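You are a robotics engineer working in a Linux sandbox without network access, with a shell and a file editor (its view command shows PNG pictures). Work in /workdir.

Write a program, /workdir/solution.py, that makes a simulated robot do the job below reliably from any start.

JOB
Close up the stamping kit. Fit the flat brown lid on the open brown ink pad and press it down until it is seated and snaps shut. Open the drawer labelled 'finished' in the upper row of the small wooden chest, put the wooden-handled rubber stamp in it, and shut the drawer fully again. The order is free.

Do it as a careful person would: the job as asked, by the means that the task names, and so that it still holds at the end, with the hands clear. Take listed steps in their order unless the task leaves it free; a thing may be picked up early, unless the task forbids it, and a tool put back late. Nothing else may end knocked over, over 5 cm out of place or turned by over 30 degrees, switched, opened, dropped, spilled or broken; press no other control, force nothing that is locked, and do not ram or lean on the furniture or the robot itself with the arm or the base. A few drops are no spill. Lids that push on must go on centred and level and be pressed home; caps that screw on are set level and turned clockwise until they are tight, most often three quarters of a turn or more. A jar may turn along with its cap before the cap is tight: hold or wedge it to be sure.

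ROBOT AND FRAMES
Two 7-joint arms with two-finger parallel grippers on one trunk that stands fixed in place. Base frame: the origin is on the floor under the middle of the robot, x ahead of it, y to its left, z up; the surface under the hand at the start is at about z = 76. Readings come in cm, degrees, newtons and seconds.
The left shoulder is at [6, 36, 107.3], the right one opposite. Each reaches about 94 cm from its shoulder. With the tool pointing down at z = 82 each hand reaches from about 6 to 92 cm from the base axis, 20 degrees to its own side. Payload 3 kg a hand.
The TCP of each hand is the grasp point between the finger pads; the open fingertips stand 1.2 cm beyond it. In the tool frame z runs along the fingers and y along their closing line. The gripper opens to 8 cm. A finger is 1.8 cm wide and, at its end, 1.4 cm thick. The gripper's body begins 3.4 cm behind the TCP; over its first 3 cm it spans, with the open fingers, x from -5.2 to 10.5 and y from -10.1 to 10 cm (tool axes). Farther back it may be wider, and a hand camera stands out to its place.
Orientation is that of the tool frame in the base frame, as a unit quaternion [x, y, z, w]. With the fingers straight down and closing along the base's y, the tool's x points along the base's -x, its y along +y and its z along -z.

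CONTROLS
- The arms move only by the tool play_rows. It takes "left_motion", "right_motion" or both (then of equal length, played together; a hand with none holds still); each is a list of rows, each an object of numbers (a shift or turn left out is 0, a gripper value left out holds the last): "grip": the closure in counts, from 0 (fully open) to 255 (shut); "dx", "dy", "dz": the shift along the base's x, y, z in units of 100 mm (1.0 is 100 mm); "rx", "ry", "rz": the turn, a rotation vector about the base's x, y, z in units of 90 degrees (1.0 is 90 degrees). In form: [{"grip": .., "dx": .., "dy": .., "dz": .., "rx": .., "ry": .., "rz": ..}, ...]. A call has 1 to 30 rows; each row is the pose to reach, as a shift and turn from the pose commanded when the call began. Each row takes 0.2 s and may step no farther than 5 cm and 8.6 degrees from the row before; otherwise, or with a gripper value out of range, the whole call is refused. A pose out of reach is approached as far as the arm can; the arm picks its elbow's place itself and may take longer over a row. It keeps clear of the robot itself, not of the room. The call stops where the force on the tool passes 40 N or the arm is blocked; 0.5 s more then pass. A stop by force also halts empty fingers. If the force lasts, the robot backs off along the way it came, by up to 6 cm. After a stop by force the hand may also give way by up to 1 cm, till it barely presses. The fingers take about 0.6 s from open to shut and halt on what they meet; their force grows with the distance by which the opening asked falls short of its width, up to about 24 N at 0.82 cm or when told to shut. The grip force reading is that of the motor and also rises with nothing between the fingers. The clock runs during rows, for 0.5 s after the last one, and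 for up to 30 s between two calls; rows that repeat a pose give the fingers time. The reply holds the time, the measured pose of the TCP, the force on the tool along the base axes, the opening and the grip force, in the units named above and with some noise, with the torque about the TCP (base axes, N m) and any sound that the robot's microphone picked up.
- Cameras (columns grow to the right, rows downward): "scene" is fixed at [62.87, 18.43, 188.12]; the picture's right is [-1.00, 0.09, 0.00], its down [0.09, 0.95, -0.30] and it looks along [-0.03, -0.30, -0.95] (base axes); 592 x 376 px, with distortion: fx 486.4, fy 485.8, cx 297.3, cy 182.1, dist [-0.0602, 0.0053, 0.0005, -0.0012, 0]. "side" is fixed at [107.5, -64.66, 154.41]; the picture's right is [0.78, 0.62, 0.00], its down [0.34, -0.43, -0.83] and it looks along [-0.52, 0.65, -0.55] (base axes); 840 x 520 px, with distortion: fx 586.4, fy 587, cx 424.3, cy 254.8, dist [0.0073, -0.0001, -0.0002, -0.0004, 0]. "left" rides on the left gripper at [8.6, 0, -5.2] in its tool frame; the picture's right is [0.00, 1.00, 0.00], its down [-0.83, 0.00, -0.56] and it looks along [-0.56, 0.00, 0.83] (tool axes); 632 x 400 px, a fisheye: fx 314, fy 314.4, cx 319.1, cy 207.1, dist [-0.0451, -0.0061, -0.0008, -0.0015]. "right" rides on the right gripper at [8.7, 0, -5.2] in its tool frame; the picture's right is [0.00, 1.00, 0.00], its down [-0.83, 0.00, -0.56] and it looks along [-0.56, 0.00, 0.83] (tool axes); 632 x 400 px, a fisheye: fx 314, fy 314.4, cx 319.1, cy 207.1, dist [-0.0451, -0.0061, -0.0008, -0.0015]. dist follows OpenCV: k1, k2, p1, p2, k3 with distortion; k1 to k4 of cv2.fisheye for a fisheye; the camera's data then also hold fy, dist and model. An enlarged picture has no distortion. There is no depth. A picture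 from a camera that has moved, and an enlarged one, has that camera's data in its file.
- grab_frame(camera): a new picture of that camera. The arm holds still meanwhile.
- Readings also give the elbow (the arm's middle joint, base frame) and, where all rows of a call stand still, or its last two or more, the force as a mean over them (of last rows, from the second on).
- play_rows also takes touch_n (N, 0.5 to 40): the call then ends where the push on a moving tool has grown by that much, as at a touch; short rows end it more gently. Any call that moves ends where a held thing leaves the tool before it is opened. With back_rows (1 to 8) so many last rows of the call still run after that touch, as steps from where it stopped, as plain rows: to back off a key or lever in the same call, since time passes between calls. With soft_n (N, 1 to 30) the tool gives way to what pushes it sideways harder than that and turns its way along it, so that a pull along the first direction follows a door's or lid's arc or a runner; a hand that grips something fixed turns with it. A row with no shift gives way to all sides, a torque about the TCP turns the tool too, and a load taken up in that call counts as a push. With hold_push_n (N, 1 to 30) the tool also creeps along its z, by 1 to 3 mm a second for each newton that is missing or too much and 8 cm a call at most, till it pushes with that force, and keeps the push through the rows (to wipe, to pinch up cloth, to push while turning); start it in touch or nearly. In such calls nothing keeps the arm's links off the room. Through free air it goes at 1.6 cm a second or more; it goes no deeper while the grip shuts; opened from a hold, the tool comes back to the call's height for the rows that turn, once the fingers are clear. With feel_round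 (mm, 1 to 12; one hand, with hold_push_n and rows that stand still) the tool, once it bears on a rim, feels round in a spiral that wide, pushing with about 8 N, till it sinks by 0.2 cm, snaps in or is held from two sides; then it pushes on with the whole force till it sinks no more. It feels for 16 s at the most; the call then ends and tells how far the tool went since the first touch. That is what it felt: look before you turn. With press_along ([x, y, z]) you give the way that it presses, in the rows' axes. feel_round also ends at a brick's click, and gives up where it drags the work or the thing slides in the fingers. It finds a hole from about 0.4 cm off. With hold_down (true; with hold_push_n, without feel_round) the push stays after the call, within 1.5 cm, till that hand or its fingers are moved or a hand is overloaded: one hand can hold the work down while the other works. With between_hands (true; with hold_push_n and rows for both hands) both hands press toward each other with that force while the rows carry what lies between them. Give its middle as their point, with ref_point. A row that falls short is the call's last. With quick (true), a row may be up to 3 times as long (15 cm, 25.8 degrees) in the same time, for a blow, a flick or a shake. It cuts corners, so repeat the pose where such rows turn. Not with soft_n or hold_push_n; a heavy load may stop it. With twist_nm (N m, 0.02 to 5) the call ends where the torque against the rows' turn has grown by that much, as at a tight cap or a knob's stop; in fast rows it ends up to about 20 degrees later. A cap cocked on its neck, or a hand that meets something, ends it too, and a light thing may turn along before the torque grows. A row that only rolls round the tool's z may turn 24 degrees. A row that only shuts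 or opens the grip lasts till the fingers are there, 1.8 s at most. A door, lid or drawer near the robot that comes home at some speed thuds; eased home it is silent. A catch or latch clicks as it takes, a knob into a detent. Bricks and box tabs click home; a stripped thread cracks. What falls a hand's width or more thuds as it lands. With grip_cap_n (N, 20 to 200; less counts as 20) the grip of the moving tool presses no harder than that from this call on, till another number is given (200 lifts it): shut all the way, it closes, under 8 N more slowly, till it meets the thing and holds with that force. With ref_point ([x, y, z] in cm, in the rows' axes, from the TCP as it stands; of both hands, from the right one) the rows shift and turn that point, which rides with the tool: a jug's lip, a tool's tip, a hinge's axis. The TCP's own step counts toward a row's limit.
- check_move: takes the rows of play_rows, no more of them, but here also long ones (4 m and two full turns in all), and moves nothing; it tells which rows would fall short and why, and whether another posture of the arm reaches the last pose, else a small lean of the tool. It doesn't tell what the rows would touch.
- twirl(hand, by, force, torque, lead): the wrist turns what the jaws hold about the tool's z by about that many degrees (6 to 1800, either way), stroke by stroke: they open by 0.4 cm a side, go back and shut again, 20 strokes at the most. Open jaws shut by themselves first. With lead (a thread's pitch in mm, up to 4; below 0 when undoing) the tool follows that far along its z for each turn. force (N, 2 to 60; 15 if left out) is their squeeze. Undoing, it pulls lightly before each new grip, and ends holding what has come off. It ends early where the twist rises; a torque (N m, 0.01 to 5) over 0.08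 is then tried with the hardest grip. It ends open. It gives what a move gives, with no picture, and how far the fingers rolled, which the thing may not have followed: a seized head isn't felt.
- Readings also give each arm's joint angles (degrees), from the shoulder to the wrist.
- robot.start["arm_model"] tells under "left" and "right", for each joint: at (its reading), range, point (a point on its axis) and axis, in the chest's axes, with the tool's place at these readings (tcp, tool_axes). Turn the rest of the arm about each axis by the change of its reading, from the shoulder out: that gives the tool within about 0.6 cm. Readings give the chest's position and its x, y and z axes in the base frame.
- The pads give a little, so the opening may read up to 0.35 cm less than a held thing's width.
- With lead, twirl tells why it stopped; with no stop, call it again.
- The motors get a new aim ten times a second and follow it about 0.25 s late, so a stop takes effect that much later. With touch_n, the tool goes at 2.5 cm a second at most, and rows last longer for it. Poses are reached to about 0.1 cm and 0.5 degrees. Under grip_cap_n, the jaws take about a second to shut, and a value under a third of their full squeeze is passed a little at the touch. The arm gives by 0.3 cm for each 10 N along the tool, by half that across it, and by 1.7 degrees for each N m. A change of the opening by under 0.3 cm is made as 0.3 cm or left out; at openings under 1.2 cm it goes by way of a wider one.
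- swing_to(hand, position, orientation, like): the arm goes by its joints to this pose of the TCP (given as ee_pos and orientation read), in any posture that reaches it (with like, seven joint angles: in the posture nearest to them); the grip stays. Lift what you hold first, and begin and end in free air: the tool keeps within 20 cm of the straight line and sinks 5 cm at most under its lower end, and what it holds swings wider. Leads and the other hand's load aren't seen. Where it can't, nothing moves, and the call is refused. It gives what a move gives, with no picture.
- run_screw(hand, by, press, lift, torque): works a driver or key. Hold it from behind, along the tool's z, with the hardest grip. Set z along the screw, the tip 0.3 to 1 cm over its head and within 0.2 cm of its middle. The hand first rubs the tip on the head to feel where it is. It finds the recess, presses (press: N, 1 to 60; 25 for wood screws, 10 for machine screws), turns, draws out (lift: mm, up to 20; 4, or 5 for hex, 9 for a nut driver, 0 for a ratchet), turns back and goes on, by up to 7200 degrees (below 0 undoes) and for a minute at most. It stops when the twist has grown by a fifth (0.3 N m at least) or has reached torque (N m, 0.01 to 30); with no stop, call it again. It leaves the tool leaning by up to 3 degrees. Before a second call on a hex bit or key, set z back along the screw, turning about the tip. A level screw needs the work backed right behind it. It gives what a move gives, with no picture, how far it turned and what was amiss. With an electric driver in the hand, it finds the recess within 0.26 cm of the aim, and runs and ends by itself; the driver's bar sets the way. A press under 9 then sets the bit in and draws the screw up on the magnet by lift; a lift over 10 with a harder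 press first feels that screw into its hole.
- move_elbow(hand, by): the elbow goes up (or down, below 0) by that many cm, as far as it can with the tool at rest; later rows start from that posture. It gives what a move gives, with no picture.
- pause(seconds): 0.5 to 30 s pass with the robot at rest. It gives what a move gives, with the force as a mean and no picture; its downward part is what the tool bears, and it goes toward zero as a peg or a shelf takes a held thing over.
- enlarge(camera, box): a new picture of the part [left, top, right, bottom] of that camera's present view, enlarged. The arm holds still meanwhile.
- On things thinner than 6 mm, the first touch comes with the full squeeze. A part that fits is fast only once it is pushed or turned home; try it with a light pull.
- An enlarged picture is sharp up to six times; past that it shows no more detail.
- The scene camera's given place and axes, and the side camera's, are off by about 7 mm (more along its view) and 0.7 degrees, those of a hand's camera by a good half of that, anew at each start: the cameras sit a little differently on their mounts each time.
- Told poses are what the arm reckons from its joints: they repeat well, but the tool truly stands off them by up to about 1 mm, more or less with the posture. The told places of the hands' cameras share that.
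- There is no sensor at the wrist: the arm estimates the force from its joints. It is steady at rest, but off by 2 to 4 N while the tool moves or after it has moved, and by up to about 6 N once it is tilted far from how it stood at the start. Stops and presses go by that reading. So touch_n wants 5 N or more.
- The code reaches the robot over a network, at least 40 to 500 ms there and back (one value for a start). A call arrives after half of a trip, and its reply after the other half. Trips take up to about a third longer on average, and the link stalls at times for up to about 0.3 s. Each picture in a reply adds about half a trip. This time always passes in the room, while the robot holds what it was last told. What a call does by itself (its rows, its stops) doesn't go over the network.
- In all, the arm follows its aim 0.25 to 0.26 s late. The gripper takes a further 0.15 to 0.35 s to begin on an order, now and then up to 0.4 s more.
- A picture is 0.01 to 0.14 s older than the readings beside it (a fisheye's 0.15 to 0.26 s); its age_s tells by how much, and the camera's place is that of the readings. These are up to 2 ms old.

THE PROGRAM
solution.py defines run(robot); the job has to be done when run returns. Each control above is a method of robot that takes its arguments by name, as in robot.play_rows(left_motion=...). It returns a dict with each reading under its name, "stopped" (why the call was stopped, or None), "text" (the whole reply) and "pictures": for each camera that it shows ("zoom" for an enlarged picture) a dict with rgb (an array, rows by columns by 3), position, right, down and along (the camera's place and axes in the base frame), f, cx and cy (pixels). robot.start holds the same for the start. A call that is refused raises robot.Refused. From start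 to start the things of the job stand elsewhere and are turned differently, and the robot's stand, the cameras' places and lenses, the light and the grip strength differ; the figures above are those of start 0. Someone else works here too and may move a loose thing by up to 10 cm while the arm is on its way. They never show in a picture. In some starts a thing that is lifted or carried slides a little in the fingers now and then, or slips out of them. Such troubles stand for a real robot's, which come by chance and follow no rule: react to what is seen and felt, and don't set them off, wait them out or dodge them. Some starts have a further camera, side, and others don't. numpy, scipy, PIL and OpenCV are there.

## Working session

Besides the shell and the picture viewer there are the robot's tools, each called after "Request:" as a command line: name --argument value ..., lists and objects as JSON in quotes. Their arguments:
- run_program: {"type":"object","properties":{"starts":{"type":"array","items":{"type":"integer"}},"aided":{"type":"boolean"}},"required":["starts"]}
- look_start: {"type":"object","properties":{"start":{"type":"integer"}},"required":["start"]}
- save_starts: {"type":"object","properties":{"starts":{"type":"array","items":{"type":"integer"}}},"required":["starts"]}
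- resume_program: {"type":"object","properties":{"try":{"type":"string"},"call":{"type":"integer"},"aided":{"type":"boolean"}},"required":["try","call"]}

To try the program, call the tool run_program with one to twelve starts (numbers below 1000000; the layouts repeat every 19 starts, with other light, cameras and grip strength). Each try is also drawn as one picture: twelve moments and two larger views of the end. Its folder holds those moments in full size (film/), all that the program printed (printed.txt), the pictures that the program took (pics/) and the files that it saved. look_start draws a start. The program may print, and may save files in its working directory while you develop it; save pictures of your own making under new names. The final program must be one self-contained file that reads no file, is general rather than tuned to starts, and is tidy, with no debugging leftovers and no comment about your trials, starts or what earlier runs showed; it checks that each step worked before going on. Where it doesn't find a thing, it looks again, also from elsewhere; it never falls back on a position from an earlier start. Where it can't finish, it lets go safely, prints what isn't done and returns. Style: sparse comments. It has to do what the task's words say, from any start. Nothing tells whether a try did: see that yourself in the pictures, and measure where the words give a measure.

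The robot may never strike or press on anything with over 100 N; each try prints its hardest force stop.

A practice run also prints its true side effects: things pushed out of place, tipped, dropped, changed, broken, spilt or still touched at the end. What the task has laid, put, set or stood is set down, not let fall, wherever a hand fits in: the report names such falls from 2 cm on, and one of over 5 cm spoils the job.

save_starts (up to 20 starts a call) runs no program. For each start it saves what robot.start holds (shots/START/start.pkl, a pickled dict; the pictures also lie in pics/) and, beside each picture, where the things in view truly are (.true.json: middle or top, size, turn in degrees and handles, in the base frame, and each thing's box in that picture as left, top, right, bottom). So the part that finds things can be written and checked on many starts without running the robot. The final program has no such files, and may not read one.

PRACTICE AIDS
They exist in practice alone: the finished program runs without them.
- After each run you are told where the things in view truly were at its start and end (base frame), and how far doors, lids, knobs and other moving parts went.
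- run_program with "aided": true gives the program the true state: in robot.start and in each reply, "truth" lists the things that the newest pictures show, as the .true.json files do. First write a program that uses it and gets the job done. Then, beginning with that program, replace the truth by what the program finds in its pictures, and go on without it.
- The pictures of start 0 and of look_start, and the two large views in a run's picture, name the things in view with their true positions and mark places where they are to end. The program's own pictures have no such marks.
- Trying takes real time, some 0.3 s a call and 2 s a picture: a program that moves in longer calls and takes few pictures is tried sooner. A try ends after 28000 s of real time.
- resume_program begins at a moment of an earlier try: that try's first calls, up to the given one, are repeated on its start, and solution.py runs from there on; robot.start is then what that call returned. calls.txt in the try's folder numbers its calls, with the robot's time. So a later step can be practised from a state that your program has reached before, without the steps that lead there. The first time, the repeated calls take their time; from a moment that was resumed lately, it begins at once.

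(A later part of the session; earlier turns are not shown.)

```bash
cd /workdir; cut -c1-210 runs/006_start1/log.txt | head -135
```

```text
#1 t3 park<travel<overlook l [ 35.99  54.03 119.93] yaw 0.0 z [0. 0.] F [ 0.3 -0.4 -1.2] op 8.0 0.1 q [-1, -42, -22, 135, -14, 85, -16]   
#2 t5 travel<overlook<survey r [ 50.   -24.07 115.99] yaw -0.2 z [-0.26  0.  ] F [ 1.2  0.5 -0.2] op 8.0 0.1 q [12, -9, 1, 114, 4, 90, 13]   
#3 grab_frame look<overlook<survey view 0
      find_chest survey<read_chest<stow_stamp 0.46[ 88.5  43.2 -30. ]w6.0 0.4s
#4 t9 park<travel<overlook r [ 35.93 -53.93 120.01] yaw 0.2 z [ 0. -0.] F [1.3 0.3 0.3] op 8.0 0.1 q [-2, -42, -21, 135, -14, 85, -17]   
#5 t12 travel<overlook<survey l [ 51.99  17.97 116.04] yaw 0.0 z [-0.26 -0.  ] F [-1.9  1.6 -1.3] op 8.0 0.1 q [16, -3, 4, 107, 5, 90, 19]   
#6 grab_frame look<overlook<survey view 1
      find_chest survey<read_chest<stow_stamp 1.00[82.  20.8  0. ]w6.0 0.4s
      find_flats sightings<search<survey lid 1.06[65.25  8.75 90.  ]w6.0 pad 0.82[ 49.75  -3.25 157.5 ]w6.0 0.9s
      find_flats sightings<search<survey lid 1.06[65.25  8.75 90.  ]w6.0 pad 0.82[ 49.75  -3.25 157.5 ]w6.0 0.9s
      find_stamps sightings<search<survey 0.33[ 65.69 -16.58 156.  ]w2.45 0.8s
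#7 t18 travel<calibrate<read_chest l [57.39  3.51 93.98] yaw -24.5 z [0. 0.] F [-0.4  2.  -0.5] op 8.0 0.0 q [23, 19, 10, 114, -5, 48, 11]   
#8 grab_frame look<calibrate<read_chest view 2
      fit calibrate<read_chest<stow_stamp [65.19  9.43 90.31] q 0.90 mount [-0.02 -0.09  0.15 -0.04 -0.03 -0.01] 0.0s
#9 t20 travel<calibrate<read_chest l [63.99 18.9  94.03] yaw -24.6 z [-0. -0.] F [-1.7 -1.7 -0.5] op 8.0 0.0 q [11, 19, 6, 114, -2, 48, -7]   
#10 grab_frame look<calibrate<read_chest view 3
      fit calibrate<read_chest<stow_stamp [65.3   9.35 90.09] q 0.92 mount [ 0.   -0.07  0.09 -0.11 -0.23  0.3 ] 0.1s
#11 t23 travel<calibrate<read_chest l [65.26  9.25 85.49] yaw -25.0 z [0. 0.] F [0.4 0.3 0. ] op 8.0 0.0 q [18, 34, 6, 104, -5, 42, 3]   
#12 grab_frame look<calibrate<read_chest view 4
      fit calibrate<read_chest<stow_stamp [65.35  9.48 90.18] q 0.80 mount [ 0.   -0.07  0.12 -0.1   0.03  0.28] 0.1s
#13 t26 travel<calibrate<read_chest l [65.34  9.53 87.04] yaw 40.3 z [0.01 0.  ] F [-1.1  0.2  0.1] op 8.0 0.0 q [31, 32, -7, 105, 5, 44, 61]   
#14 grab_frame look<calibrate<read_chest view 5
      fit calibrate<read_chest<stow_stamp [65.12  9.99 90.13] q 0.80 mount [ 0.36 -0.41 -0.11 -0.1   0.05  0.27] 0.1s
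#15 t32 travel<calibrate<read_chest l [65.13  9.96 86.98] yaw -87.7 z [0.   0.01] F [ 0.7 -0.1 -0.9] op 8.0 0.0 q [9, 32, 16, 105, -13, 44, -56]   
#16 t33 travel<calibrate<read_chest l [65.17 10.04 86.96] yaw -89.7 z [ 0. -0.] F [-0.6 -0.7  0.1] op 8.0 0.0 q [8, 33, 17, 105, -13, 44, -58]   
#17 grab_frame look<calibrate<read_chest view 6
      fit calibrate<read_chest<stow_stamp [65.12  9.98 90.13] q 0.80 mount [ 0.35 -0.44 -0.1  -0.14  0.04  0.28] 0.2s
#18 t35 travel<view_chest<read_chest l [65.09  9.98 99.73] yaw -89.7 z [-0.   -0.01] F [-2.  -0.4 -2.5] op 8.0 0.1 q [6, 22, 20, 101, -8, 58, -61]   
#19 t39 travel<view_chest<read_chest l [ 69.53  20.82 108.02] yaw 0.1 z [0.21 0.  ] F [ 0.2  0.3 -0.9] op 8.0 0.1 q [8, 12, 6, 105, -6, 52, 17]   
#20 grab_frame look<view_chest<read_chest view 7
      find_chest read_chest<stow_stamp<run 1.00[81.5 21.6  0. ]w6.0 0.4s
      fit read_chest<stow_stamp<run [82.04 21.52  0.08] q 1.00 0.0s
#21 enlarge zoom<read_chest<stow_stamp view 8
#22 enlarge zoom<read_chest<stow_stamp view 9
#23 enlarge zoom<read_chest<stow_stamp view 10
      word_match read_chest<stow_stamp<run 0.93 0.0s
      word_match read_chest<stow_stamp<run 0.55 0.0s
      word_match read_chest<stow_stamp<run 0.40 0.0s
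#24 t43 travel<overlook<free_spot l [ 58.06   0.7  107.99] yaw 0.1 z [-0.26  0.  ] F [ 0.5  1.5 -1.2] op 8.0 0.1 q [20, 23, 14, 85, 3, 86, 34]   
#25 grab_frame look<overlook<free_spot view 11
#26 t47 park<travel<calibrate l [ 36.02  53.99 120.  ] yaw -0.0 z [ 0.   -0.01] F [-0.8 -1.1 -0.5] op 8.0 0.2 q [-6, -40, -18, 135, -12, 84, -19]   
#27 t52 travel<calibrate<inspect r [66.18  0.6  93.99] yaw 37.6 z [-0. -0.] F [ 0.9 -0.3  0. ] op 8.0 0.1 q [27, 35, 6, 88, -4, 58, -4]   
#28 grab_frame look<calibrate<inspect view 12
      fit calibrate<inspect<pick [65.57  9.83 89.48] q 1.00 mount [ 0.02  0.04 -0.07 -0.06  0.01 -0.  ] 0.0s
#29 t54 travel<calibrate<inspect r [56.68 12.99 94.  ] yaw 38.1 z [-0. -0.] F [-0.5 -0.8  0.4] op 8.0 0.0 q [39, 35, 6, 87, -4, 58, 8]   
#30 grab_frame look<calibrate<inspect view 13
      fit calibrate<inspect<pick [65.51  9.73 89.91] q 1.00 mount [-0.01  0.03 -0.04 -0.09  0.07 -0.53] 0.0s
#31 t56 travel<calibrate<inspect r [65.51  9.75 85.47] yaw 38.2 z [0. 0.] F [-0.9  0.5 -0.2] op 8.0 0.1 q [34, 51, 5, 73, -5, 56, 2]   
#32 grab_frame look<calibrate<inspect view 14
      fit calibrate<inspect<pick [65.51  9.87 89.91] q 0.99 mount [-0.01 -0.07  0.03 -0.43  0.28 -0.57] 0.1s
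#33 t60 travel<calibrate<inspect r [65.5   9.86 86.99] yaw -257.6 z [0. 0.] F [ 0.8  0.3 -0.3] op 8.0 0.0 q [26, 51, 16, 72, -15, 58, -58]   
#34 grab_frame look<calibrate<inspect view 15
      fit calibrate<inspect<pick [64.97  9.88 89.95] q 0.99 mount [ 0.33 -0.41 -0.19 -0.41  0.27 -0.57] 0.1s
#35 t65 travel<calibrate<inspect r [64.99  9.9  87.05] yaw -27.1 z [0. 0.] F [0.3 0.4 0.2] op 8.0 0.1 q [42, 49, -6, 74, 5, 57, 62]   
#36 grab_frame look<calibrate<inspect view 16
      fit calibrate<inspect<pick [64.96  9.93 90.02] q 0.80 mount [ 0.3  -0.36 -0.18 -0.36  0.42 -0.6 ] 0.2s
#37 t68 travel<inspect<pick r [ 65.71 -16.6   89.3 ] yaw -23.8 z [0. 0.] F [ 0.6  0.7 -0.6] op 8.0 0.0 q [26, 27, -9, 110, 6, 44, 38]   
#38 grab_frame look<inspect<pick view 17
      find_stamps sightings<refit<inspect 0.63[ 65.49 -15.85 156.  ]w2.45 0.57[ 65.5  -15.86 156.  ]w2.45 0.5s
      fit refit<inspect<pick [ 65.5  -15.86 155.92] q 0.79 0.0s
#39 t70 jaws<pick<bring_near r [ 65.71 -16.58  89.28] yaw -23.8 z [0. 0.] F [ 0.7  0.6 -0.6] op 4.99 0.0 q [26, 27, -9, 110, 6, 44, 38]   
#40 t72 pick<bring_near<stow_stamp r [ 65.45 -15.8   84.09] yaw -24.2 z [0. 0.] F [ 1.1 -0.9  0.6] op 4.99 0.2 q [28, 32, -9, 110, 8, 39, 38]   
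#41 t75 pick<bring_near<stow_stamp r [ 65.56 -15.92  81.33] yaw -24.2 z [0. 0.] F [0.3 0.4 1.2] op 4.99 0.0 q [27, 36, -9, 109, 9, 36, 37] {'touch_n': 7}  
#42 t76 jaws<pick<bring_near r [ 65.55 -15.92  81.32] yaw -24.0 z [0. 0.] F [0.3 0.  0.8] op 2.26 20.1 q [27, 36, -9, 109, 9, 36, 37]   
#43 t78 pick<bring_near<stow_stamp r [ 65.47 -15.88  89.28] yaw -24.0 z [0. 0.] F [ 0.4  1.2 -1.3] op 2.26 20.5 q [28, 27, -10, 110, 7, 44, 38]   
#44 t81 travel<put_back<bring_near r [54.5   8.07 89.34] yaw -0.1 z [-0. -0.] F [ 1.1 -0.6 -0.6] op 2.26 20.4 q [43, 30, 0, 103, 0, 47, 42]   
#45 t83 put_back<bring_near<stow_stamp r [54.49  7.98 84.25] yaw -0.1 z [-0. -0.] F [ 0.2 -0.5  0.9] op 2.26 20.0 q [42, 36, 0, 103, 0, 42, 42]   
#46 t85 set_down<put_back<bring_near r [54.5   7.97 82.14] yaw -0.1 z [-0. -0.] F [ 0.3 -0.1  0.2] op 2.26 20.1 q [42, 38, 0, 102, 0, 40, 42] {'touch_n': 8}  
#47 t88 set_down<put_back<bring_near r [54.52  8.01 81.3 ] yaw -0.1 z [-0. -0.] F [-0.6  0.4  1.4] op 2.26 19.6 q [42, 39, 0, 102, 0, 39, 42] {'touch_n': 6} stopped in row 10 (right hand): the force on the tool
#48 t89 jaws<release<set_down r [54.52  8.01 81.3 ] yaw -0.1 z [-0. -0.] F [-0.3  0.7  1.2] op 3.46 0.1 q [42, 39, 0, 102, 0, 39, 42]   
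#49 t92 set_down<put_back<bring_near r [54.5   7.99 89.34] yaw -0.1 z [0.   0.01] F [ 0.2 -1.  -0.7] op 3.46 0.0 q [42, 30, 0, 103, 0, 46, 42]   
#50 t94 park<travel<slide_drawer r [ 54.48   7.98 101.93] yaw -0.1 z [-0. -0.] F [-0.5  1.2 -0.9] op 3.46 0.1 q [42, 21, 0, 98, 0, 62, 42]   
#51 t98 park<travel<slide_drawer r [ 36.05 -53.99 120.03] yaw -0.1 z [-0.  0.] F [0.1 0.5 0.1] op 3.46 0.1 q [15, -47, -32, 134, -22, 89, -7]   
#52 t103 travel<slide_drawer<stow_stamp l [ 61.25  20.01 112.45] yaw -135.0 z [ 0.   -0.01] F [-0.4  2.4  0.4] op 8.0 0.1 q [31, 3, -16, 107, 1, 70, -120]   
#53 t106 travel<slide_drawer<stow_stamp l [ 69.7    8.76 110.06] yaw -179.9 z [0.   0.01] F [ 0.7 -1.6  0.6] op 8.0 0.1 q [29, 26, -8, 78, 3, 76, -158]   
#54 t107 jaws<slide_drawer<stow_stamp l [ 69.7    8.76 110.07] yaw -179.8 z [0. 0.] F [ 0.6 -1.6  0.8] op 4.99 0.1 q [29, 26, -8, 78, 3, 76, -158]   
#55 t110 slide_drawer<stow_stamp<run l [74.61  8.69 94.56] yaw -179.9 z [0.82 0.  ] F [-0.6 -2.3 -1.5] op 4.99 0.1 q [68, 50, -57, 111, -27, -14, -108]   
#56 t112 slide_drawer<stow_stamp<run l [79.46  8.75 91.14] yaw -179.9 z [0.82 0.  ] F [-1.5 -4.   1. ] op 4.99 0.1 q [58, 56, -50, 98, -28, -12, -108]   
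#57 t115 slide_drawer<stow_stamp<run l [81.98  8.67 89.33] yaw -179.9 z [0.82 0.  ] F [-1.9 -3.7 -0.8] op 4.99 0.0 q [52, 60, -46, 91, -28, -10, -108] {'touch_n': 10}  
#58 t116 jaws<slide_drawer<stow_stamp l [81.99  8.72 89.33] yaw -179.9 z [0.82 0.  ] F [-1.7 -1.7 -0.8] op 1.92 19.6 q [52, 60, -46, 91, -28, -10, -108]   
#59 t122 slide_drawer<stow_stamp<run l [71.7   8.72 89.36] yaw -180.0 z [ 0.82 -0.  ] F [ 2.3 -0.6  0.4] op 1.92 20.4 q [73, 57, -58, 116, -19, -21, -108] {'touch_n': 14}  
#60 t123 slide_drawer<stow_stamp<run l [70.29  8.74 89.38] yaw -179.8 z [0.82 0.  ] F [-0.4  0.2 -0.4] op 1.92 20.0 q [76, 57, -60, 119, -18, -21, -108] {'touch_n': 14}  
#61 t125 jaws<slide_drawer<stow_stamp l [70.25  8.65 89.47] yaw -180.0 z [0.82 0.  ] F [-1.5 -3.7 -1.1] op 5.02 0.1 q [76, 57, -60, 119, -18, -22, -108]   
#62 t127 slide_drawer<stow_stamp<run l [62.85  8.68 94.58] yaw -180.0 z [0.82 0.  ] F [ 0.  -3.5  0.2] op 5.02 0.0 q [93, 49, -71, 134, -19, -21, -110]   
#63 t130 slide_drawer<stow_stamp<run l [ 62.89   8.64 106.65] yaw -180.2 z [0. 0.] F [-0.7 -1.8 -1.1] op 5.02 0.0 q [51, 16, -28, 100, 8, 66, -160]   
#64 t135 travel<view_chest<measure_drawer l [ 67.86  18.27 107.65] yaw -44.6 z [ 0.11 -0.11] F [-1.5 -0.5 -0.6] op 5.02 0.1 q [60, 18, -50, 103, 22, 59, -43]   
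#65 t138 travel<view_chest<measure_drawer l [ 69.6   21.54 107.99] yaw 0.1 z [0.21 0.  ] F [-0.6 -1.8 -1.8] op 5.02 0.1 q [68, 22, -61, 105, 21, 54, 0]   
#66 grab_frame look<view_chest<measure_drawer view 18
      fit measure_drawer<slide_drawer<stow_stamp [11.69] q 0.97 0.0s
      fit measure_drawer<slide_drawer<stow_stamp [11.69] q 0.97 0.0s
#67 t140 travel<inspect<pick l [54.49  7.99 99.71] yaw -0.2 z [ 0. -0.] F [ 1.2 -0.7  0.2] op 5.02 0.1 q [90, 14, -62, 121, 16, 53, 19]   
#68 t142 travel<inspect<pick l [54.51  8.05 89.24] yaw -0.2 z [-0.  0.] F [ 0.2 -1.3  0.7] op 5.02 0.0 q [80, 27, -51, 124, 30, 43, 9]   
#69 grab_frame look<inspect<pick view 19
      find_stamps sightings<refit<inspect 0.65[54.63  8.    0.  ]w2.45 0.64[54.58  8.    0.  ]w2.45 0.5s
      fit refit<inspect<pick [54.56  8.01 -1.  ] q 0.89 0.0s
#70 t144 jaws<pick<stow_stamp l [54.51  8.05 89.26] yaw -0.2 z [-0.  0.] F [ 0.2 -1.2  0.6] op 5.02 0.0 q [80, 27, -51, 124, 30, 43, 9]   
#71 t146 pick<stow_stamp<run l [54.52  7.95 84.14] yaw -0.7 z [-0.  0.] F [-0.6  0.1  1.5] op 5.02 0.0 q [75, 32, -44, 123, 37, 38, 5]   
#72 t148 pick<stow_stamp<run l [54.57  7.97 81.31] yaw -1.3 z [-0.  0.] F [-0.4  1.4  0.6] op 5.02 0.1 q [72, 36, -41, 122, 41, 36, 2] {'touch_n': 7}  
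#73 t150 jaws<pick<stow_stamp l [54.58  7.96 81.27] yaw -1.1 z [0.01 0.  ] F [-1.2  0.   0. ] op 2.26 19.9 q [73, 36, -41, 122, 40, 36, 2]   
#74 t152 pick<stow_stamp<run l [54.52  8.06 89.28] yaw -1.3 z [ 0.   -0.01] F [-0.2 -0.2 -1.7] op 2.26 20.1 q [80, 26, -51, 124, 31, 43, 8]   
#75 t154 travel<stow_stamp<run l [ 54.54   8.11 103.85] yaw -1.1 z [0. 0.] F [ 0.9 -0.4 -2.2] op 2.26 19.7 q [93, 9, -66, 119, 10, 58, 22]   
#76 t157 travel<stow_stamp<run l [ 77.64   8.66 103.81] yaw 0.1 z [ 0. -0.] F [-0.4 -0.4 -1. ] op 2.26 20.5 q [43, 53, -44, 53, 34, 84, 9]   
#77 t162 set_down<stow_stamp<run l [77.51  8.67 93.69] yaw 0.1 z [-0.  0.] F [-1.4  0.8 -0.3] op 2.26 19.8 q [46, 57, -43, 62, 37, 73, 6] {'touch_n': 8}  
#78 t164 set_down<stow_stamp<run l [77.57  8.68 93.16] yaw 0.1 z [ 0. -0.] F [-0.1 -0.2  0.2] op 2.26 19.8 q [46, 57, -43, 63, 37, 72, 6] {'touch_n': 8}  
#79 t167 set_down<stow_stamp<run l [77.59  8.75 92.37] yaw 0.1 z [-0.  0.] F [ 0.9 -1.2  1.8] op 2.26 20.0 q [46, 58, -43, 63, 37, 72, 6] {'touch_n': 6} stopped in row 11 (left hand): the force on the tool chan
#80 t168 jaws<release<set_down l [77.59  8.75 92.37] yaw 0.1 z [-0.  0.] F [ 0.6 -1.3  1.3] op 3.46 0.0 q [46, 58, -43, 63, 37, 72, 6]   
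#81 t170 set_down<stow_stamp<run l [ 77.6    8.78 100.36] yaw 0.1 z [-0.  0.] F [0.9 0.2 0.4] op 3.46 0.2 q [44, 54, -43, 57, 34, 80, 8]   
#82 t172 travel<stamp_in_drawer<stow_stamp l [ 80.19   8.8  102.41] yaw -0.2 z [ 0. -0.] F [ 0.1 -0.6 -0.9] op 3.46 0.1 q [27, 67, -32, 22, 30, 94, 15]   
PRINT putting the stamp in the drawer: the left arm fell short
#83 t174 jaws<let_go<run l [ 80.2    8.83 102.39] yaw -0.1 z [ 0. -0.] F [-0.3 -0.4 -1.1] op 6.96 0.1 q [27, 67, -32, 22, 30, 94, 15]   
#84 t175 jaws<let_go<run r [ 36.07 -53.96 120.03] yaw -0.1 z [-0. -0.] F [ 0.   1.  -0.3] op 6.96 0.1 q [15, -47, -31, 134, -22, 89, -7]   
#85 t178 travel<inspect<pick l [54.54  8.05 99.75] yaw -0.5 z [0. 0.] F [-0.4 -0.8 -0.2] op 6.96 0.1 q [86, 13, -58, 121, 13, 53, 20]   
#86 t180 travel<inspect<pick l [54.53  8.03 89.25] yaw -1.1 z [ 0. -0.] F [ 1.2 -0.1  1. ] op 6.96 0.0 q [77, 25, -48, 124, 28, 42, 10]   
#87 grab_frame look<inspect<pick view 20
      find_stamps sightings<refit<inspect 0.25[51.16 -1.64 84.  ]w2.45 0.6s
#88 t182 travel<overlook<search l [ 56.6    7.99 104.03] yaw -0.4 z [-0.26  0.  ] F [ 1.4 -0.4 -2.2] op 6.96 0.2 q [71, 22, -51, 101, 22, 81, 13]   
#89 grab_frame look<overlook<search view 21
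      find_stamps sightings<search<missing 0.27[ 33.57 -22.48  88.  ]w2.45 0.9s
#90 t188 park<travel<overlook l [ 36.    54.01 119.99] yaw -0.1 z [-0. -0.] F [ 0.3 -1.3 -0.7] op 6.96 0.1 q [41, -63, -43, 132, -38, 101, 10]   
#91 t190 travel<overlook<search r [ 49.97 -24.   116.03] yaw 0.0 z [-0.25  0.  ] F [ 0.3 -0.3  0.4] op 6.96 0.1 q [30, -10, -15, 114, 1, 90, 15]   
#92 grab_frame look<overlook<search view 22
      find_stamps sightings<search<missing none 0.8s
#93 t195 park<travel<overlook r [ 36.01 -54.03 119.95] yaw 0.2 z [-0.01  0.  ] F [ 0.2  2.1 -0.8] op 6.96 0.1 q [14, -46, -31, 134, -22, 89, -8]   
#94 t198 travel<overlook<search l [ 52.    17.94 115.94] yaw 0.4 z [-0.26 -0.  ] F [ 1.2  1.1 -1.4] op 6.96 0.0 q [74, -5, -53, 107, 1, 90, 22]   
#95 grab_frame look<overlook<search view 23
      find_stamps sightings<search<missing none 0.8s
#96 t202 travel<overlook<search l [ 43.99  -3.94 104.06] yaw -0.1 z [-0.26  0.  ] F [1.7 0.8 2.3] op 6.96 0.2 q [83, 11, -43, 110, 18, 74, 34]   
#97 grab_frame look<overlook<search view 24
      find_stamps sightings<search<missing 0.23[50.09 -4.28 68.  ]w2.45 0.22[ 24.71 -30.86  88.  ]w2.45 0.20[39.84 10.97 -4.  ]w2.45 1.0s
#98 t207 park<travel<overlook l [ 36.02  54.02 119.95] yaw -0.2 z [ 0. -0.] F [-0.8  0.6  0.9] op 6.96 0.0 q [44, -66, -43, 131, -40, 103, 12]   
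#99 t210 travel<overlook<search r [ 44.04 -39.96 104.08] yaw -0.3 z [-0.25  0.  ] F [0.7 0.3 0.1] op 6.96 0.2 q [26, -21, -29, 140, -10, 73, 4]   
#100 grab_frame look<overlook<search view 25
      find_stamps sightings<search<missing none 1.0s
#101 t213 travel<overlook<search r [ 61.95 -24.   103.9 ] yaw 0.2 z [-0.26 -0.  ] F [ 0.2 -1.   0.1] op 6.96 0.2 q [32, 16, -23, 102, 8, 79, 6]   
#102 grab_frame look<overlook<search view 26
```

View /workdir/runs/006_start1/film.png

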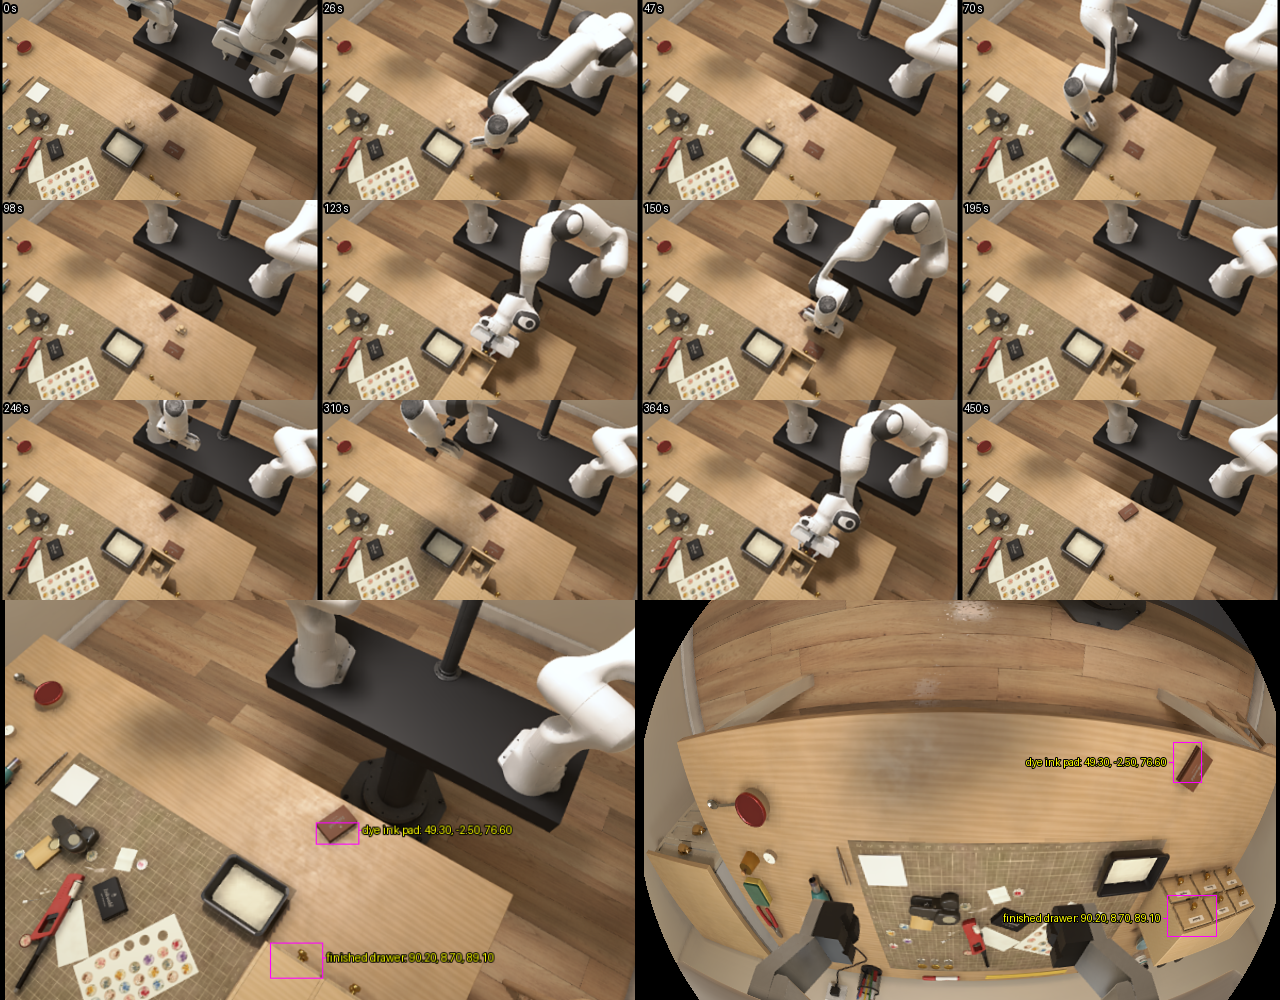

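```bash
cd /workdir; for s in 1 0; do echo == $s; awk '/NOT DONE/{f=1} f' runs/006_start$s/log.txt | sed 's/stopped in row.*changed by as much as was asked/TOUCH/; s/<run//' | cut -c1-190; done
```

```text
== 1
PRINT NOT DONE: putting the stamp in the drawer
#194 t410 travel<inspect<close_pad l [49.76 -3.25 85.49] yaw -22.5 z [ 0. -0.] F [ 0.1 -0.1  1. ] op 7.02 0.0 q [53, 25, -11, 119, 8, 36, 14]   
#195 grab_frame look<inspect<close_pad view 52
      fit refit<inspect<close_pad [ 49.41  -2.53 159.66] q 0.88 0.0s
#196 t414 travel<inspect<pick l [64.92  9.95 85.42] yaw -90.1 z [-0.  0.] F [-0.7 -1.5 -0.9] op 7.02 0.0 q [26, 33, -2, 106, 2, 42, -67]   
#197 grab_frame look<inspect<pick view 53
      fit refit<inspect<pick [65.08  9.91 90.17] q 1.00 0.0s
#198 t415 jaws<pick<close_pad l [64.92  9.94 85.44] yaw -90.1 z [-0.  0.] F [-0.5 -1.7 -0.9] op 7.02 0.1 q [26, 33, -2, 106, 2, 42, -67]   
#199 t417 pick<close_pad l [65.11  9.87 80.24] yaw -90.1 z [-0.  0.] F [-0.6  0.9  1.7] op 7.02 0.0 q [25, 39, -2, 104, 2, 37, -67]   
#200 t419 pick<close_pad l [65.03  9.99 77.45] yaw -89.6 z [ 0.01 -0.  ] F [1.  0.9 0.8] op 7.02 0.1 q [25, 42, -2, 104, 2, 34, -67] {'touch_n': 7}  
#201 t421 jaws<pick<close_pad l [65.02  9.99 77.44] yaw -89.6 z [ 0.01 -0.  ] F [1.  0.8 0.6] op 6.0 19.5 q [25, 42, -2, 104, 2, 34, -67]   
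#202 t423 pick<close_pad l [65.14  9.9  85.47] yaw -89.7 z [-0.  0.] F [-0.6 -0.4 -1.5] op 6.0 19.6 q [25, 33, -1, 105, 1, 42, -66]   
#203 t427 travel<line_up<close_pad l [54.57 -4.5  85.98] yaw -20.6 z [-0. -0.] F [ 0.4  0.8 -0.8] op 6.0 20.5 q [51, 31, -12, 109, 10, 41, 13]   
#204 grab_frame look<line_up<close_pad view 54
      fit line_up<close_pad [ 0.14  0.02 -1.41  0.28 -0.62] q 0.71 0.0s
      fit refit<line_up<close_pad [ 49.42  -2.53 159.68] q 0.76 0.0s
      find_flats refit<line_up<close_pad lid none pad none 0.2s
#205 t429 travel<press_on<close_pad l [49.3  -2.45 85.98] yaw -20.0 z [-0.01  0.01] F [ 1.9 -1.2 -0.3] op 6.0 20.2 q [54, 24, -12, 120, 8, 37, 16]   
#206 t431 press_on<close_pad l [49.26 -2.51 79.53] yaw -20.5 z [-0.  0.] F [0.7 0.3 1.5] op 6.0 19.9 q [53, 32, -11, 120, 12, 30, 13]   
#207 t432 press_on<close_pad l [49.29 -2.5  79.16] yaw -21.0 z [-0.01 -0.  ] F [ 0.7  1.3 -0.5] op 6.0 20.4 q [53, 33, -10, 119, 12, 30, 12]   
#208 t435 press_on<close_pad l [49.34 -2.56 78.31] yaw -20.6 z [-0.01  0.01] F [-1.1  0.2  2. ] op 6.0 19.9 q [53, 34, -11, 119, 12, 29, 13] {'touch_n': 6} TOUCH; the commanded pose now lies
#209 t437 press_on<close_pad l [49.35 -2.54 78.17] yaw -20.5 z [-0.    0.01] F [-0.7 -0.2 11.4] op 6.0 20.3 q [53, 34, -11, 119, 12, 28, 13] {'hold_push_n': 12}  snap
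#210 t438 press_on<close_pad l [49.34 -2.5  78.18] yaw -20.6 z [-0.    0.01] F [ 0.9 -1.8  5.1] op 6.0 20.1 q [53, 34, -11, 119, 12, 28, 13]   
#211 t440 jaws<release<close_pad l [49.31 -2.5  78.04] yaw -20.6 z [-0.01  0.01] F [ 0.3 -1.6  1.7] op 7.01 0.0 q [53, 34, -10, 118, 12, 29, 13]   
#212 t442 close_pad<run l [49.25 -2.48 87.  ] yaw -20.6 z [-0.01  0.  ] F [ 2.   0.4 -0.7] op 7.01 0.1 q [54, 23, -13, 121, 8, 38, 15]   
#213 grab_frame look<close_pad view 55
      fit close_pad<run [ 49.24  -2.46 159.2    0.89] q 0.95 0.0s
#214 t444 park<<lambda> l [ 49.25  -2.47 102.  ] yaw -20.6 z [-0.01  0.  ] F [ 1.9 -0.2 -1. ] op 7.01 0.0 q [54, 9, -13, 115, 3, 57, 19]   
#215 t448 park<<lambda> l [ 36.02  54.   120.05] yaw -0.1 z [-0.01  0.  ] F [-0.1 -0.4 -1.8] op 7.01 0.0 q [24, -51, -36, 133, -28, 92, -2]   
#216 t450 park<<lambda> r [ 36.02 -54.03 120.03] yaw 0.3 z [0. 0.] F [-0.3  0.2  0.3] op 6.96 0.0 q [4, -43, -25, 134, -16, 86, -14]   
== 0
PRINT NOT DONE: putting the stamp in the drawer
#216 t463 travel<inspect<close_pad l [ 50.22 -25.29  85.45] yaw 0.1 z [ 0. -0.] F [ 1.4 -0.2  0.4] op 7.0 0.0 q [90, 73, -64, 67, 64, 74, 30]   
#217 grab_frame look<inspect<close_pad view 60
      fit refit<inspect<close_pad [ 50.01 -25.14   3.38] q 0.80 0.0s
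      find_flats refit<inspect<close_pad lid none pad 0.73[ 49.75 -25.25   0.  ]w6.0 0.2s
      fit refit<inspect<close_pad [ 50.01 -25.14   3.37] q 0.80 0.0s
#218 t468 travel<inspect<pick l [64.99  5.12 85.43] yaw -90.1 z [0. 0.] F [0.9 0.  2.4] op 7.0 0.0 q [76, 59, -61, 96, 58, 62, -94]   
#219 grab_frame look<inspect<pick view 61
      fit refit<inspect<pick [65.01  4.92 89.99] q 0.98 0.0s
#220 t469 jaws<pick<close_pad l [64.99  5.11 85.42] yaw -90.0 z [0. 0.] F [0.9 0.  2.4] op 7.0 0.0 q [76, 59, -61, 96, 58, 62, -93]   
#221 t471 pick<close_pad l [65.09  4.91 80.26] yaw -90.1 z [-0.  0.] F [ 1.6 -0.5  2.1] op 7.0 0.1 q [74, 64, -57, 94, 61, 59, -94]   
#222 t474 pick<close_pad l [65.01  4.93 77.54] yaw -90.2 z [0. 0.] F [ 0.6 -0.2  2.5] op 7.0 0.1 q [73, 65, -55, 94, 63, 57, -95] {'touch_n': 7}  
#223 t476 jaws<pick<close_pad l [64.99  4.94 77.48] yaw -90.2 z [0. 0.] F [ 1.1 -0.4  1. ] op 6.0 23.9 q [73, 65, -55, 94, 63, 56, -95]   
#224 t478 pick<close_pad l [64.97  4.93 85.38] yaw -90.0 z [-0.  0.] F [ 1.2 -1.   1.1] op 6.0 24.0 q [76, 60, -62, 96, 58, 63, -93]   
#225 t482 travel<line_up<close_pad l [ 55.46 -24.91  86.13] yaw 3.3 z [-0.  0.] F [0.9 0.7 1.7] op 6.0 23.8 q [78, 76, -62, 52, 62, 78, 36]   
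#226 grab_frame look<line_up<close_pad view 62
      fit line_up<close_pad [ 0.03 -0.12 -1.49 -0.23  0.49] q 0.91 0.0s
      fit refit<line_up<close_pad [ 50.01 -25.25   3.81] q 0.82 0.0s
#227 t484 travel<press_on<close_pad l [ 50.   -25.07  86.09] yaw 3.8 z [ 0.01 -0.  ] F [0.7 0.8 1.4] op 6.0 24.4 q [91, 72, -65, 69, 64, 74, 34]   
#228 t486 press_on<close_pad l [ 49.98 -25.17  79.51] yaw 4.2 z [0.02 0.01] F [0.7 0.1 1.4] op 6.0 24.3 q [90, 78, -62, 66, 66, 70, 34]   
#229 t487 press_on<close_pad l [ 49.94 -25.1   79.28] yaw 4.2 z [ 0.01 -0.  ] F [1.4 0.6 0.7] op 6.0 24.7 q [89, 78, -62, 67, 66, 70, 34]   
#230 t491 press_on<close_pad l [ 49.95 -25.19  78.25] yaw 3.7 z [ 0.01 -0.  ] F [ 0.5 -0.1  1.3] op 6.0 24.1 q [89, 79, -61, 66, 66, 69, 34] {'touch_n': 6} TOUCH; the commanded pose now lies
#231 t493 press_on<close_pad l [ 50.01 -25.21  78.11] yaw 3.7 z [ 0.01 -0.  ] F [-1.3  1.4 11.8] op 6.0 23.7 q [88, 79, -60, 65, 66, 69, 34] {'hold_push_n': 12}  snap
#232 t494 press_on<close_pad l [ 49.97 -25.17  78.12] yaw 3.8 z [ 0.01 -0.  ] F [ 1.5 -0.7  5.6] op 6.0 24.1 q [88, 79, -60, 66, 66, 69, 34]   
#233 t496 jaws<release<close_pad l [ 49.97 -25.16  78.15] yaw 3.7 z [ 0.01 -0.  ] F [ 0.3 -0.4  0.9] op 7.0 0.2 q [88, 79, -60, 66, 66, 69, 34]   
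#234 t498 close_pad<run l [ 49.96 -25.12  86.88] yaw 3.8 z [ 0.01 -0.  ] F [ 0.5 -0.4  0.6] op 7.0 0.0 q [91, 72, -65, 68, 63, 75, 34]   
#235 grab_frame look<close_pad view 63
      fit close_pad<run [ 49.88 -25.27   3.67   0.74] q 0.96 0.0s
#236 t500 park<<lambda> l [ 49.97 -25.07 102.02] yaw 3.8 z [0.01 0.01] F [-0.1 -1.1  1.2] op 7.0 0.1 q [89, 62, -70, 60, 56, 88, 38]   
#237 t506 park<<lambda> l [ 36.19  52.73 119.62] yaw 0.2 z [ 0.   -0.01] F [ 1.  -0.5  2. ] op 7.0 0.1 q [109, 46, -151, 135, 21, 88, -51]   
#238 t507 park<<lambda> l [ 36.07  53.93 120.06] yaw -0.2 z [0. 0.] F [ 0.  -0.2  1.5] op 7.0 0.1 q [104, 47, -149, 134, 22, 88, -54]   
#239 t508 park<<lambda> r [ 36.   -54.03 120.04] yaw 0.2 z [0. 0.] F [ 1.2  1.2 -0.4] op 6.95 0.1 q [2, -42, -23, 135, -15, 85, -15]   
```

```bash
cd /workdir; for s in 1 0; do echo == $s; grep -A3 "slide_drawer<shut" runs/006_start$s/log.txt | grep -v "^--" | sed 's/stopped in row.*changed by as much as was asked/TOUCH/; s/<run//; s/<shut_drawer//' | cut -c1-220 | head -16; done; grep -m1 "commanded pose now" runs/006_start0/log.txt | sed 's/.*stopped in row//'; grep "slide_drawer<stow" runs/006_start0/log.txt | cut -c1-170
```

```text
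== 1
#162 t353 travel<slide_drawer l [ 63.46   7.01 110.04] yaw -135.1 z [0.05 0.05] F [-0.5 -0.7  0.7] op 6.96 0.1 q [65, 20, -43, 94, 10, 70, -115]   
#163 t356 travel<slide_drawer l [ 63.77   8.65 110.03] yaw -180.0 z [0. 0.] F [ 0.9 -1.1  1. ] op 6.96 0.0 q [56, 18, -35, 94, 11, 71, -161]   
#164 t357 jaws<slide_drawer l [ 63.77   8.65 110.03] yaw -180.0 z [0. 0.] F [ 0.9 -1.2  0.9] op 4.96 0.0 q [56, 18, -35, 94, 11, 71, -161]   
#165 t360 slide_drawer<stow_stamp l [62.89  8.74 94.54] yaw -180.0 z [ 0.82 -0.  ] F [-1.5 -1.1 -0.1] op 4.96 0.0 q [93, 48, -70, 134, -19, -21, -110]   
#166 t362 slide_drawer<stow_stamp l [67.82  8.7  91.09] yaw -180.0 z [0.82 0.  ] F [-2.9 -2.1  1.2] op 4.96 0.1 q [81, 55, -63, 124, -19, -22, -108]   
#167 t364 slide_drawer<stow_stamp l [70.26  8.7  89.4 ] yaw -180.0 z [0.82 0.  ] F [-1.4 -3.  -0.7] op 4.96 0.1 q [76, 58, -60, 119, -19, -22, -108] {'touch_n': 10}  
#168 t366 jaws<slide_drawer l [70.27  8.74 89.39] yaw -179.7 z [0.82 0.01] F [-1.1 -2.7 -0.2] op 1.92 19.9 q [76, 58, -60, 119, -19, -21, -107]   
#169 t371 slide_drawer<stow_stamp l [80.8   8.74 89.39] yaw -179.7 z [0.82 0.01] F [-1.4 -2.6 -0.8] op 1.92 19.6 q [55, 59, -48, 94, -26, -12, -109] {'touch_n': 14}  
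#170 t373 slide_drawer<stow_stamp l [81.19  8.73 89.37] yaw -180.0 z [ 0.82 -0.  ] F [-3.3  1.3 -0.8] op 1.92 20.3 q [54, 60, -47, 93, -26, -12, -109] {'touch_n': 14}  
#171 t376 slide_drawer<stow_stamp l [82.05  8.65 89.37] yaw -180.0 z [0.82 0.  ] F [-3.1 -2.8 -0.1] op 1.92 20.2 q [52, 59, -45, 91, -27, -10, -110] {'touch_n': 8} TOUCH; the commanded pose now lies on the row's line, as
#172 t377 jaws<slide_drawer l [82.05  8.65 89.37] yaw -180.0 z [0.82 0.  ] F [-2.6 -3.8 -0.1] op 5.02 0.1 q [52, 59, -45, 91, -27, -10, -110]   
#173 t379 slide_drawer<stow_stamp l [74.7   8.66 94.63] yaw -180.0 z [ 0.82 -0.  ] F [-0.7 -2.5 -2.6] op 5.02 0.0 q [68, 50, -57, 111, -27, -14, -108]   
#174 t382 slide_drawer<stow_stamp l [ 74.63   8.62 106.61] yaw -180.1 z [ 0. -0.] F [ 0.7 -0.1 -1.3] op 5.02 0.1 q [20, 38, 2, 65, -1, 78, -158]   
#175 t387 travel<view_chest<measure_drawer l [ 70.87  18.26 107.62] yaw -44.7 z [ 0.11 -0.11] F [0.4 0.4 0.8] op 5.02 0.0 q [29, 18, -17, 97, 12, 59, -37]   
#176 t390 travel<view_chest<measure_drawer l [ 69.55  21.55 108.02] yaw 0.1 z [ 0.2  -0.01] F [ 0.3  0.3 -1. ] op 5.02 0.1 q [39, 13, -27, 105, 5, 52, 10]   
#177 grab_frame look<view_chest<measure_drawer view 47
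== 0
#188 t409 travel<slide_drawer l [ 63.19   3.31 109.96] yaw -134.9 z [0.05 0.04] F [ 0.8 -0.6  1.9] op 6.95 0.0 q [87, 45, -79, 88, 42, 82, -129]   
#189 t412 travel<slide_drawer l [ 63.6    3.63 110.08] yaw -180.5 z [0.01 0.  ] F [1.1 0.  1.6] op 6.95 0.0 q [81, 38, -71, 87, 36, 80, -172]   
#190 t413 jaws<slide_drawer l [ 63.61   3.64 110.08] yaw -180.3 z [0.01 0.  ] F [1.2 0.  1.5] op 4.96 0.0 q [81, 38, -71, 87, 36, 80, -172]   
#191 t416 slide_drawer<stow_stamp l [62.76  3.68 94.52] yaw -179.9 z [0.82 0.  ] F [0.9 2.3 0.6] op 4.96 0.0 q [87, 43, -47, 122, 59, -17, -184]   
#192 t418 slide_drawer<stow_stamp l [67.59  3.67 91.1 ] yaw -180.4 z [ 0.82 -0.01] F [ 2.6  1.1 -0.3] op 4.96 0.0 q [74, 48, -39, 114, 52, -18, -180]   
#193 t421 slide_drawer<stow_stamp l [70.13  3.68 89.43] yaw -180.4 z [ 0.82 -0.01] F [0.9 1.2 1.8] op 4.96 0.0 q [70, 52, -38, 109, 49, -17, -178] {'touch_n': 10}  
#194 t422 jaws<slide_drawer l [70.13  3.69 89.44] yaw -180.4 z [ 0.82 -0.01] F [1.3 1.9 2.4] op 1.9 24.5 q [70, 52, -38, 109, 49, -17, -178]   
#195 t428 slide_drawer<stow_stamp l [80.57  3.7  89.42] yaw -180.0 z [ 0.82 -0.  ] F [0.6 5.4 0.5] op 1.9 24.5 q [62, 66, -43, 87, 44, -5, -171] {'touch_n': 14}  
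#196 t429 slide_drawer<stow_stamp l [81.05  3.68 89.42] yaw -180.1 z [ 0.82 -0.  ] F [ 1.8  7.  -0.3] op 1.92 24.2 q [62, 67, -44, 85, 48, -4, -174] {'touch_n': 14}  
#197 t432 slide_drawer<stow_stamp l [81.91  3.61 89.42] yaw -179.9 z [0.82 0.  ] F [1.9 4.9 2. ] op 1.9 23.7 q [61, 68, -45, 82, 47, -2, -172] {'touch_n': 8} TOUCH; the commanded pose now lies on the row's line, as far a
#198 t434 jaws<slide_drawer l [81.87  3.47 89.3 ] yaw -179.9 z [0.82 0.  ] F [1.1 1.3 0.1] op 5.02 0.1 q [61, 69, -45, 82, 47, -2, -172]   
#199 t436 slide_drawer<stow_stamp l [74.5   3.5  94.49] yaw -180.0 z [0.82 0.  ] F [1.6 2.2 0.3] op 5.02 0.1 q [72, 54, -47, 103, 46, -7, -174]   
#200 t439 slide_drawer<stow_stamp l [ 74.58   3.54 106.48] yaw -180.5 z [-0.   -0.01] F [ 1.7 -0.4  1.7] op 5.02 0.0 q [48, 52, -48, 52, 36, 87, -168]   
#201 t444 travel<view_chest<measure_drawer l [ 70.67  13.17 107.67] yaw -45.1 z [ 0.11 -0.11] F [ 1.6 -0.9  0. ] op 5.02 0.1 q [73, 44, -75, 90, 51, 74, -53]   
#202 t447 travel<view_chest<measure_drawer l [ 69.36  16.49 108.01] yaw -0.5 z [ 0.21 -0.  ] F [1.2 0.8 0.5] op 5.02 0.0 q [82, 51, -87, 99, 54, 70, -14]   
#203 grab_frame look<view_chest<measure_drawer view 56
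 9 (right hand): the force on the tool changed by as much as was asked; the commanded pose now lies on the row's line, as far along as the tool got 
#52 t107 travel<slide_drawer<stow_stamp l [ 61.1   16.2  112.55] yaw -135.2 z [0.01 0.  ] F [ 1.6 -0.5  1.5] op 8.01 0.1 q [33, 5, -14, 105, 1, 70, -116]   
#53 t110 travel<slide_drawer<stow_stamp l [ 69.46   3.68 110.  ] yaw -180.0 z [-0.01 -0.  ] F [ 1.6 -0.4  1.7] op 8.01 0.1 q [33, 31, -8, 71, 4, 79, -155]   
#54 t112 jaws<slide_drawer<stow_stamp l [ 69.45   3.7  109.97] yaw -180.0 z [-0.01 -0.  ] F [ 1.5 -0.3  1.9] op 5.0 0.0 q [33, 31, -8, 71, 4, 79, -155]   
#55 t115 slide_drawer<stow_stamp<run l [74.3   3.59 94.55] yaw -180.0 z [0.82 0.  ] F [ 1.1  2.4 -0.5] op 5.0 0.1 q [70, 51, -56, 106, -30, -9, -104]   
#56 t116 slide_drawer<stow_stamp<run l [79.3   3.7  91.07] yaw -180.0 z [0.82 0.  ] F [ 1.   1.6 -0.2] op 5.0 0.0 q [59, 58, -48, 93, -30, -7, -104]   
#57 t119 slide_drawer<stow_stamp<run l [81.77  3.62 89.42] yaw -180.0 z [ 0.82 -0.  ] F [ 1.1  2.1 -0.5] op 5.0 0.1 q [53, 61, -44, 86, -29, -5, -105] {'touch_n': 10}  
#58 t120 jaws<slide_drawer<stow_stamp l [81.75  3.72 89.46] yaw -180.0 z [ 0.82 -0.  ] F [0.  4.1 0.8] op 1.9 24.0 q [53, 60, -43, 86, -30, -4, -106]   
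#59 t126 slide_drawer<stow_stamp<run l [71.58  3.69 89.48] yaw -180.4 z [ 0.82 -0.01] F [1.1 6.7 2. ] op 1.9 23.8 q [76, 59, -60, 110, -27, -15, -98] {'touch_n': 14}  
#60 t128 slide_drawer<stow_stamp<run l [69.97  3.7  89.48] yaw -180.3 z [ 0.82 -0.  ] F [0.2 7.5 1.3] op 1.92 24.3 q [79, 60, -62, 114, -26, -16, -97] {'touch_n': 14}  
#61 t130 jaws<slide_drawer<stow_stamp l [69.97  3.7  89.49] yaw -180.3 z [ 0.82 -0.  ] F [1.1 1.7 0.2] op 5.02 0.2 q [80, 60, -62, 114, -26, -16, -97]   
#62 t131 slide_drawer<stow_stamp<run l [62.62  3.59 94.43] yaw -180.3 z [ 0.82 -0.  ] F [1.6 1.7 0.3] op 5.02 0.1 q [96, 52, -72, 129, -27, -16, -97]   
#63 t134 slide_drawer<stow_stamp<run l [ 62.63   3.55 106.53] yaw -180.3 z [-0.01  0.  ] F [ 2.1 -0.9  0.8] op 5.02 0.0 q [48, 20, -21, 94, 8, 68, -155]   
      fit measure_drawer<slide_drawer<stow_stamp [0.98] q 0.51 0.0s
      fit measure_drawer<slide_drawer<stow_stamp [0.99] q 0.53 0.0s
      fit measure_drawer<slide_drawer<stow_stamp [8.34] q 0.52 0.0s
      fit measure_drawer<slide_drawer<stow_stamp [11.66] q 0.97 0.0s
      fit measure_drawer<slide_drawer<stow_stamp [11.66] q 0.97 0.0s
```

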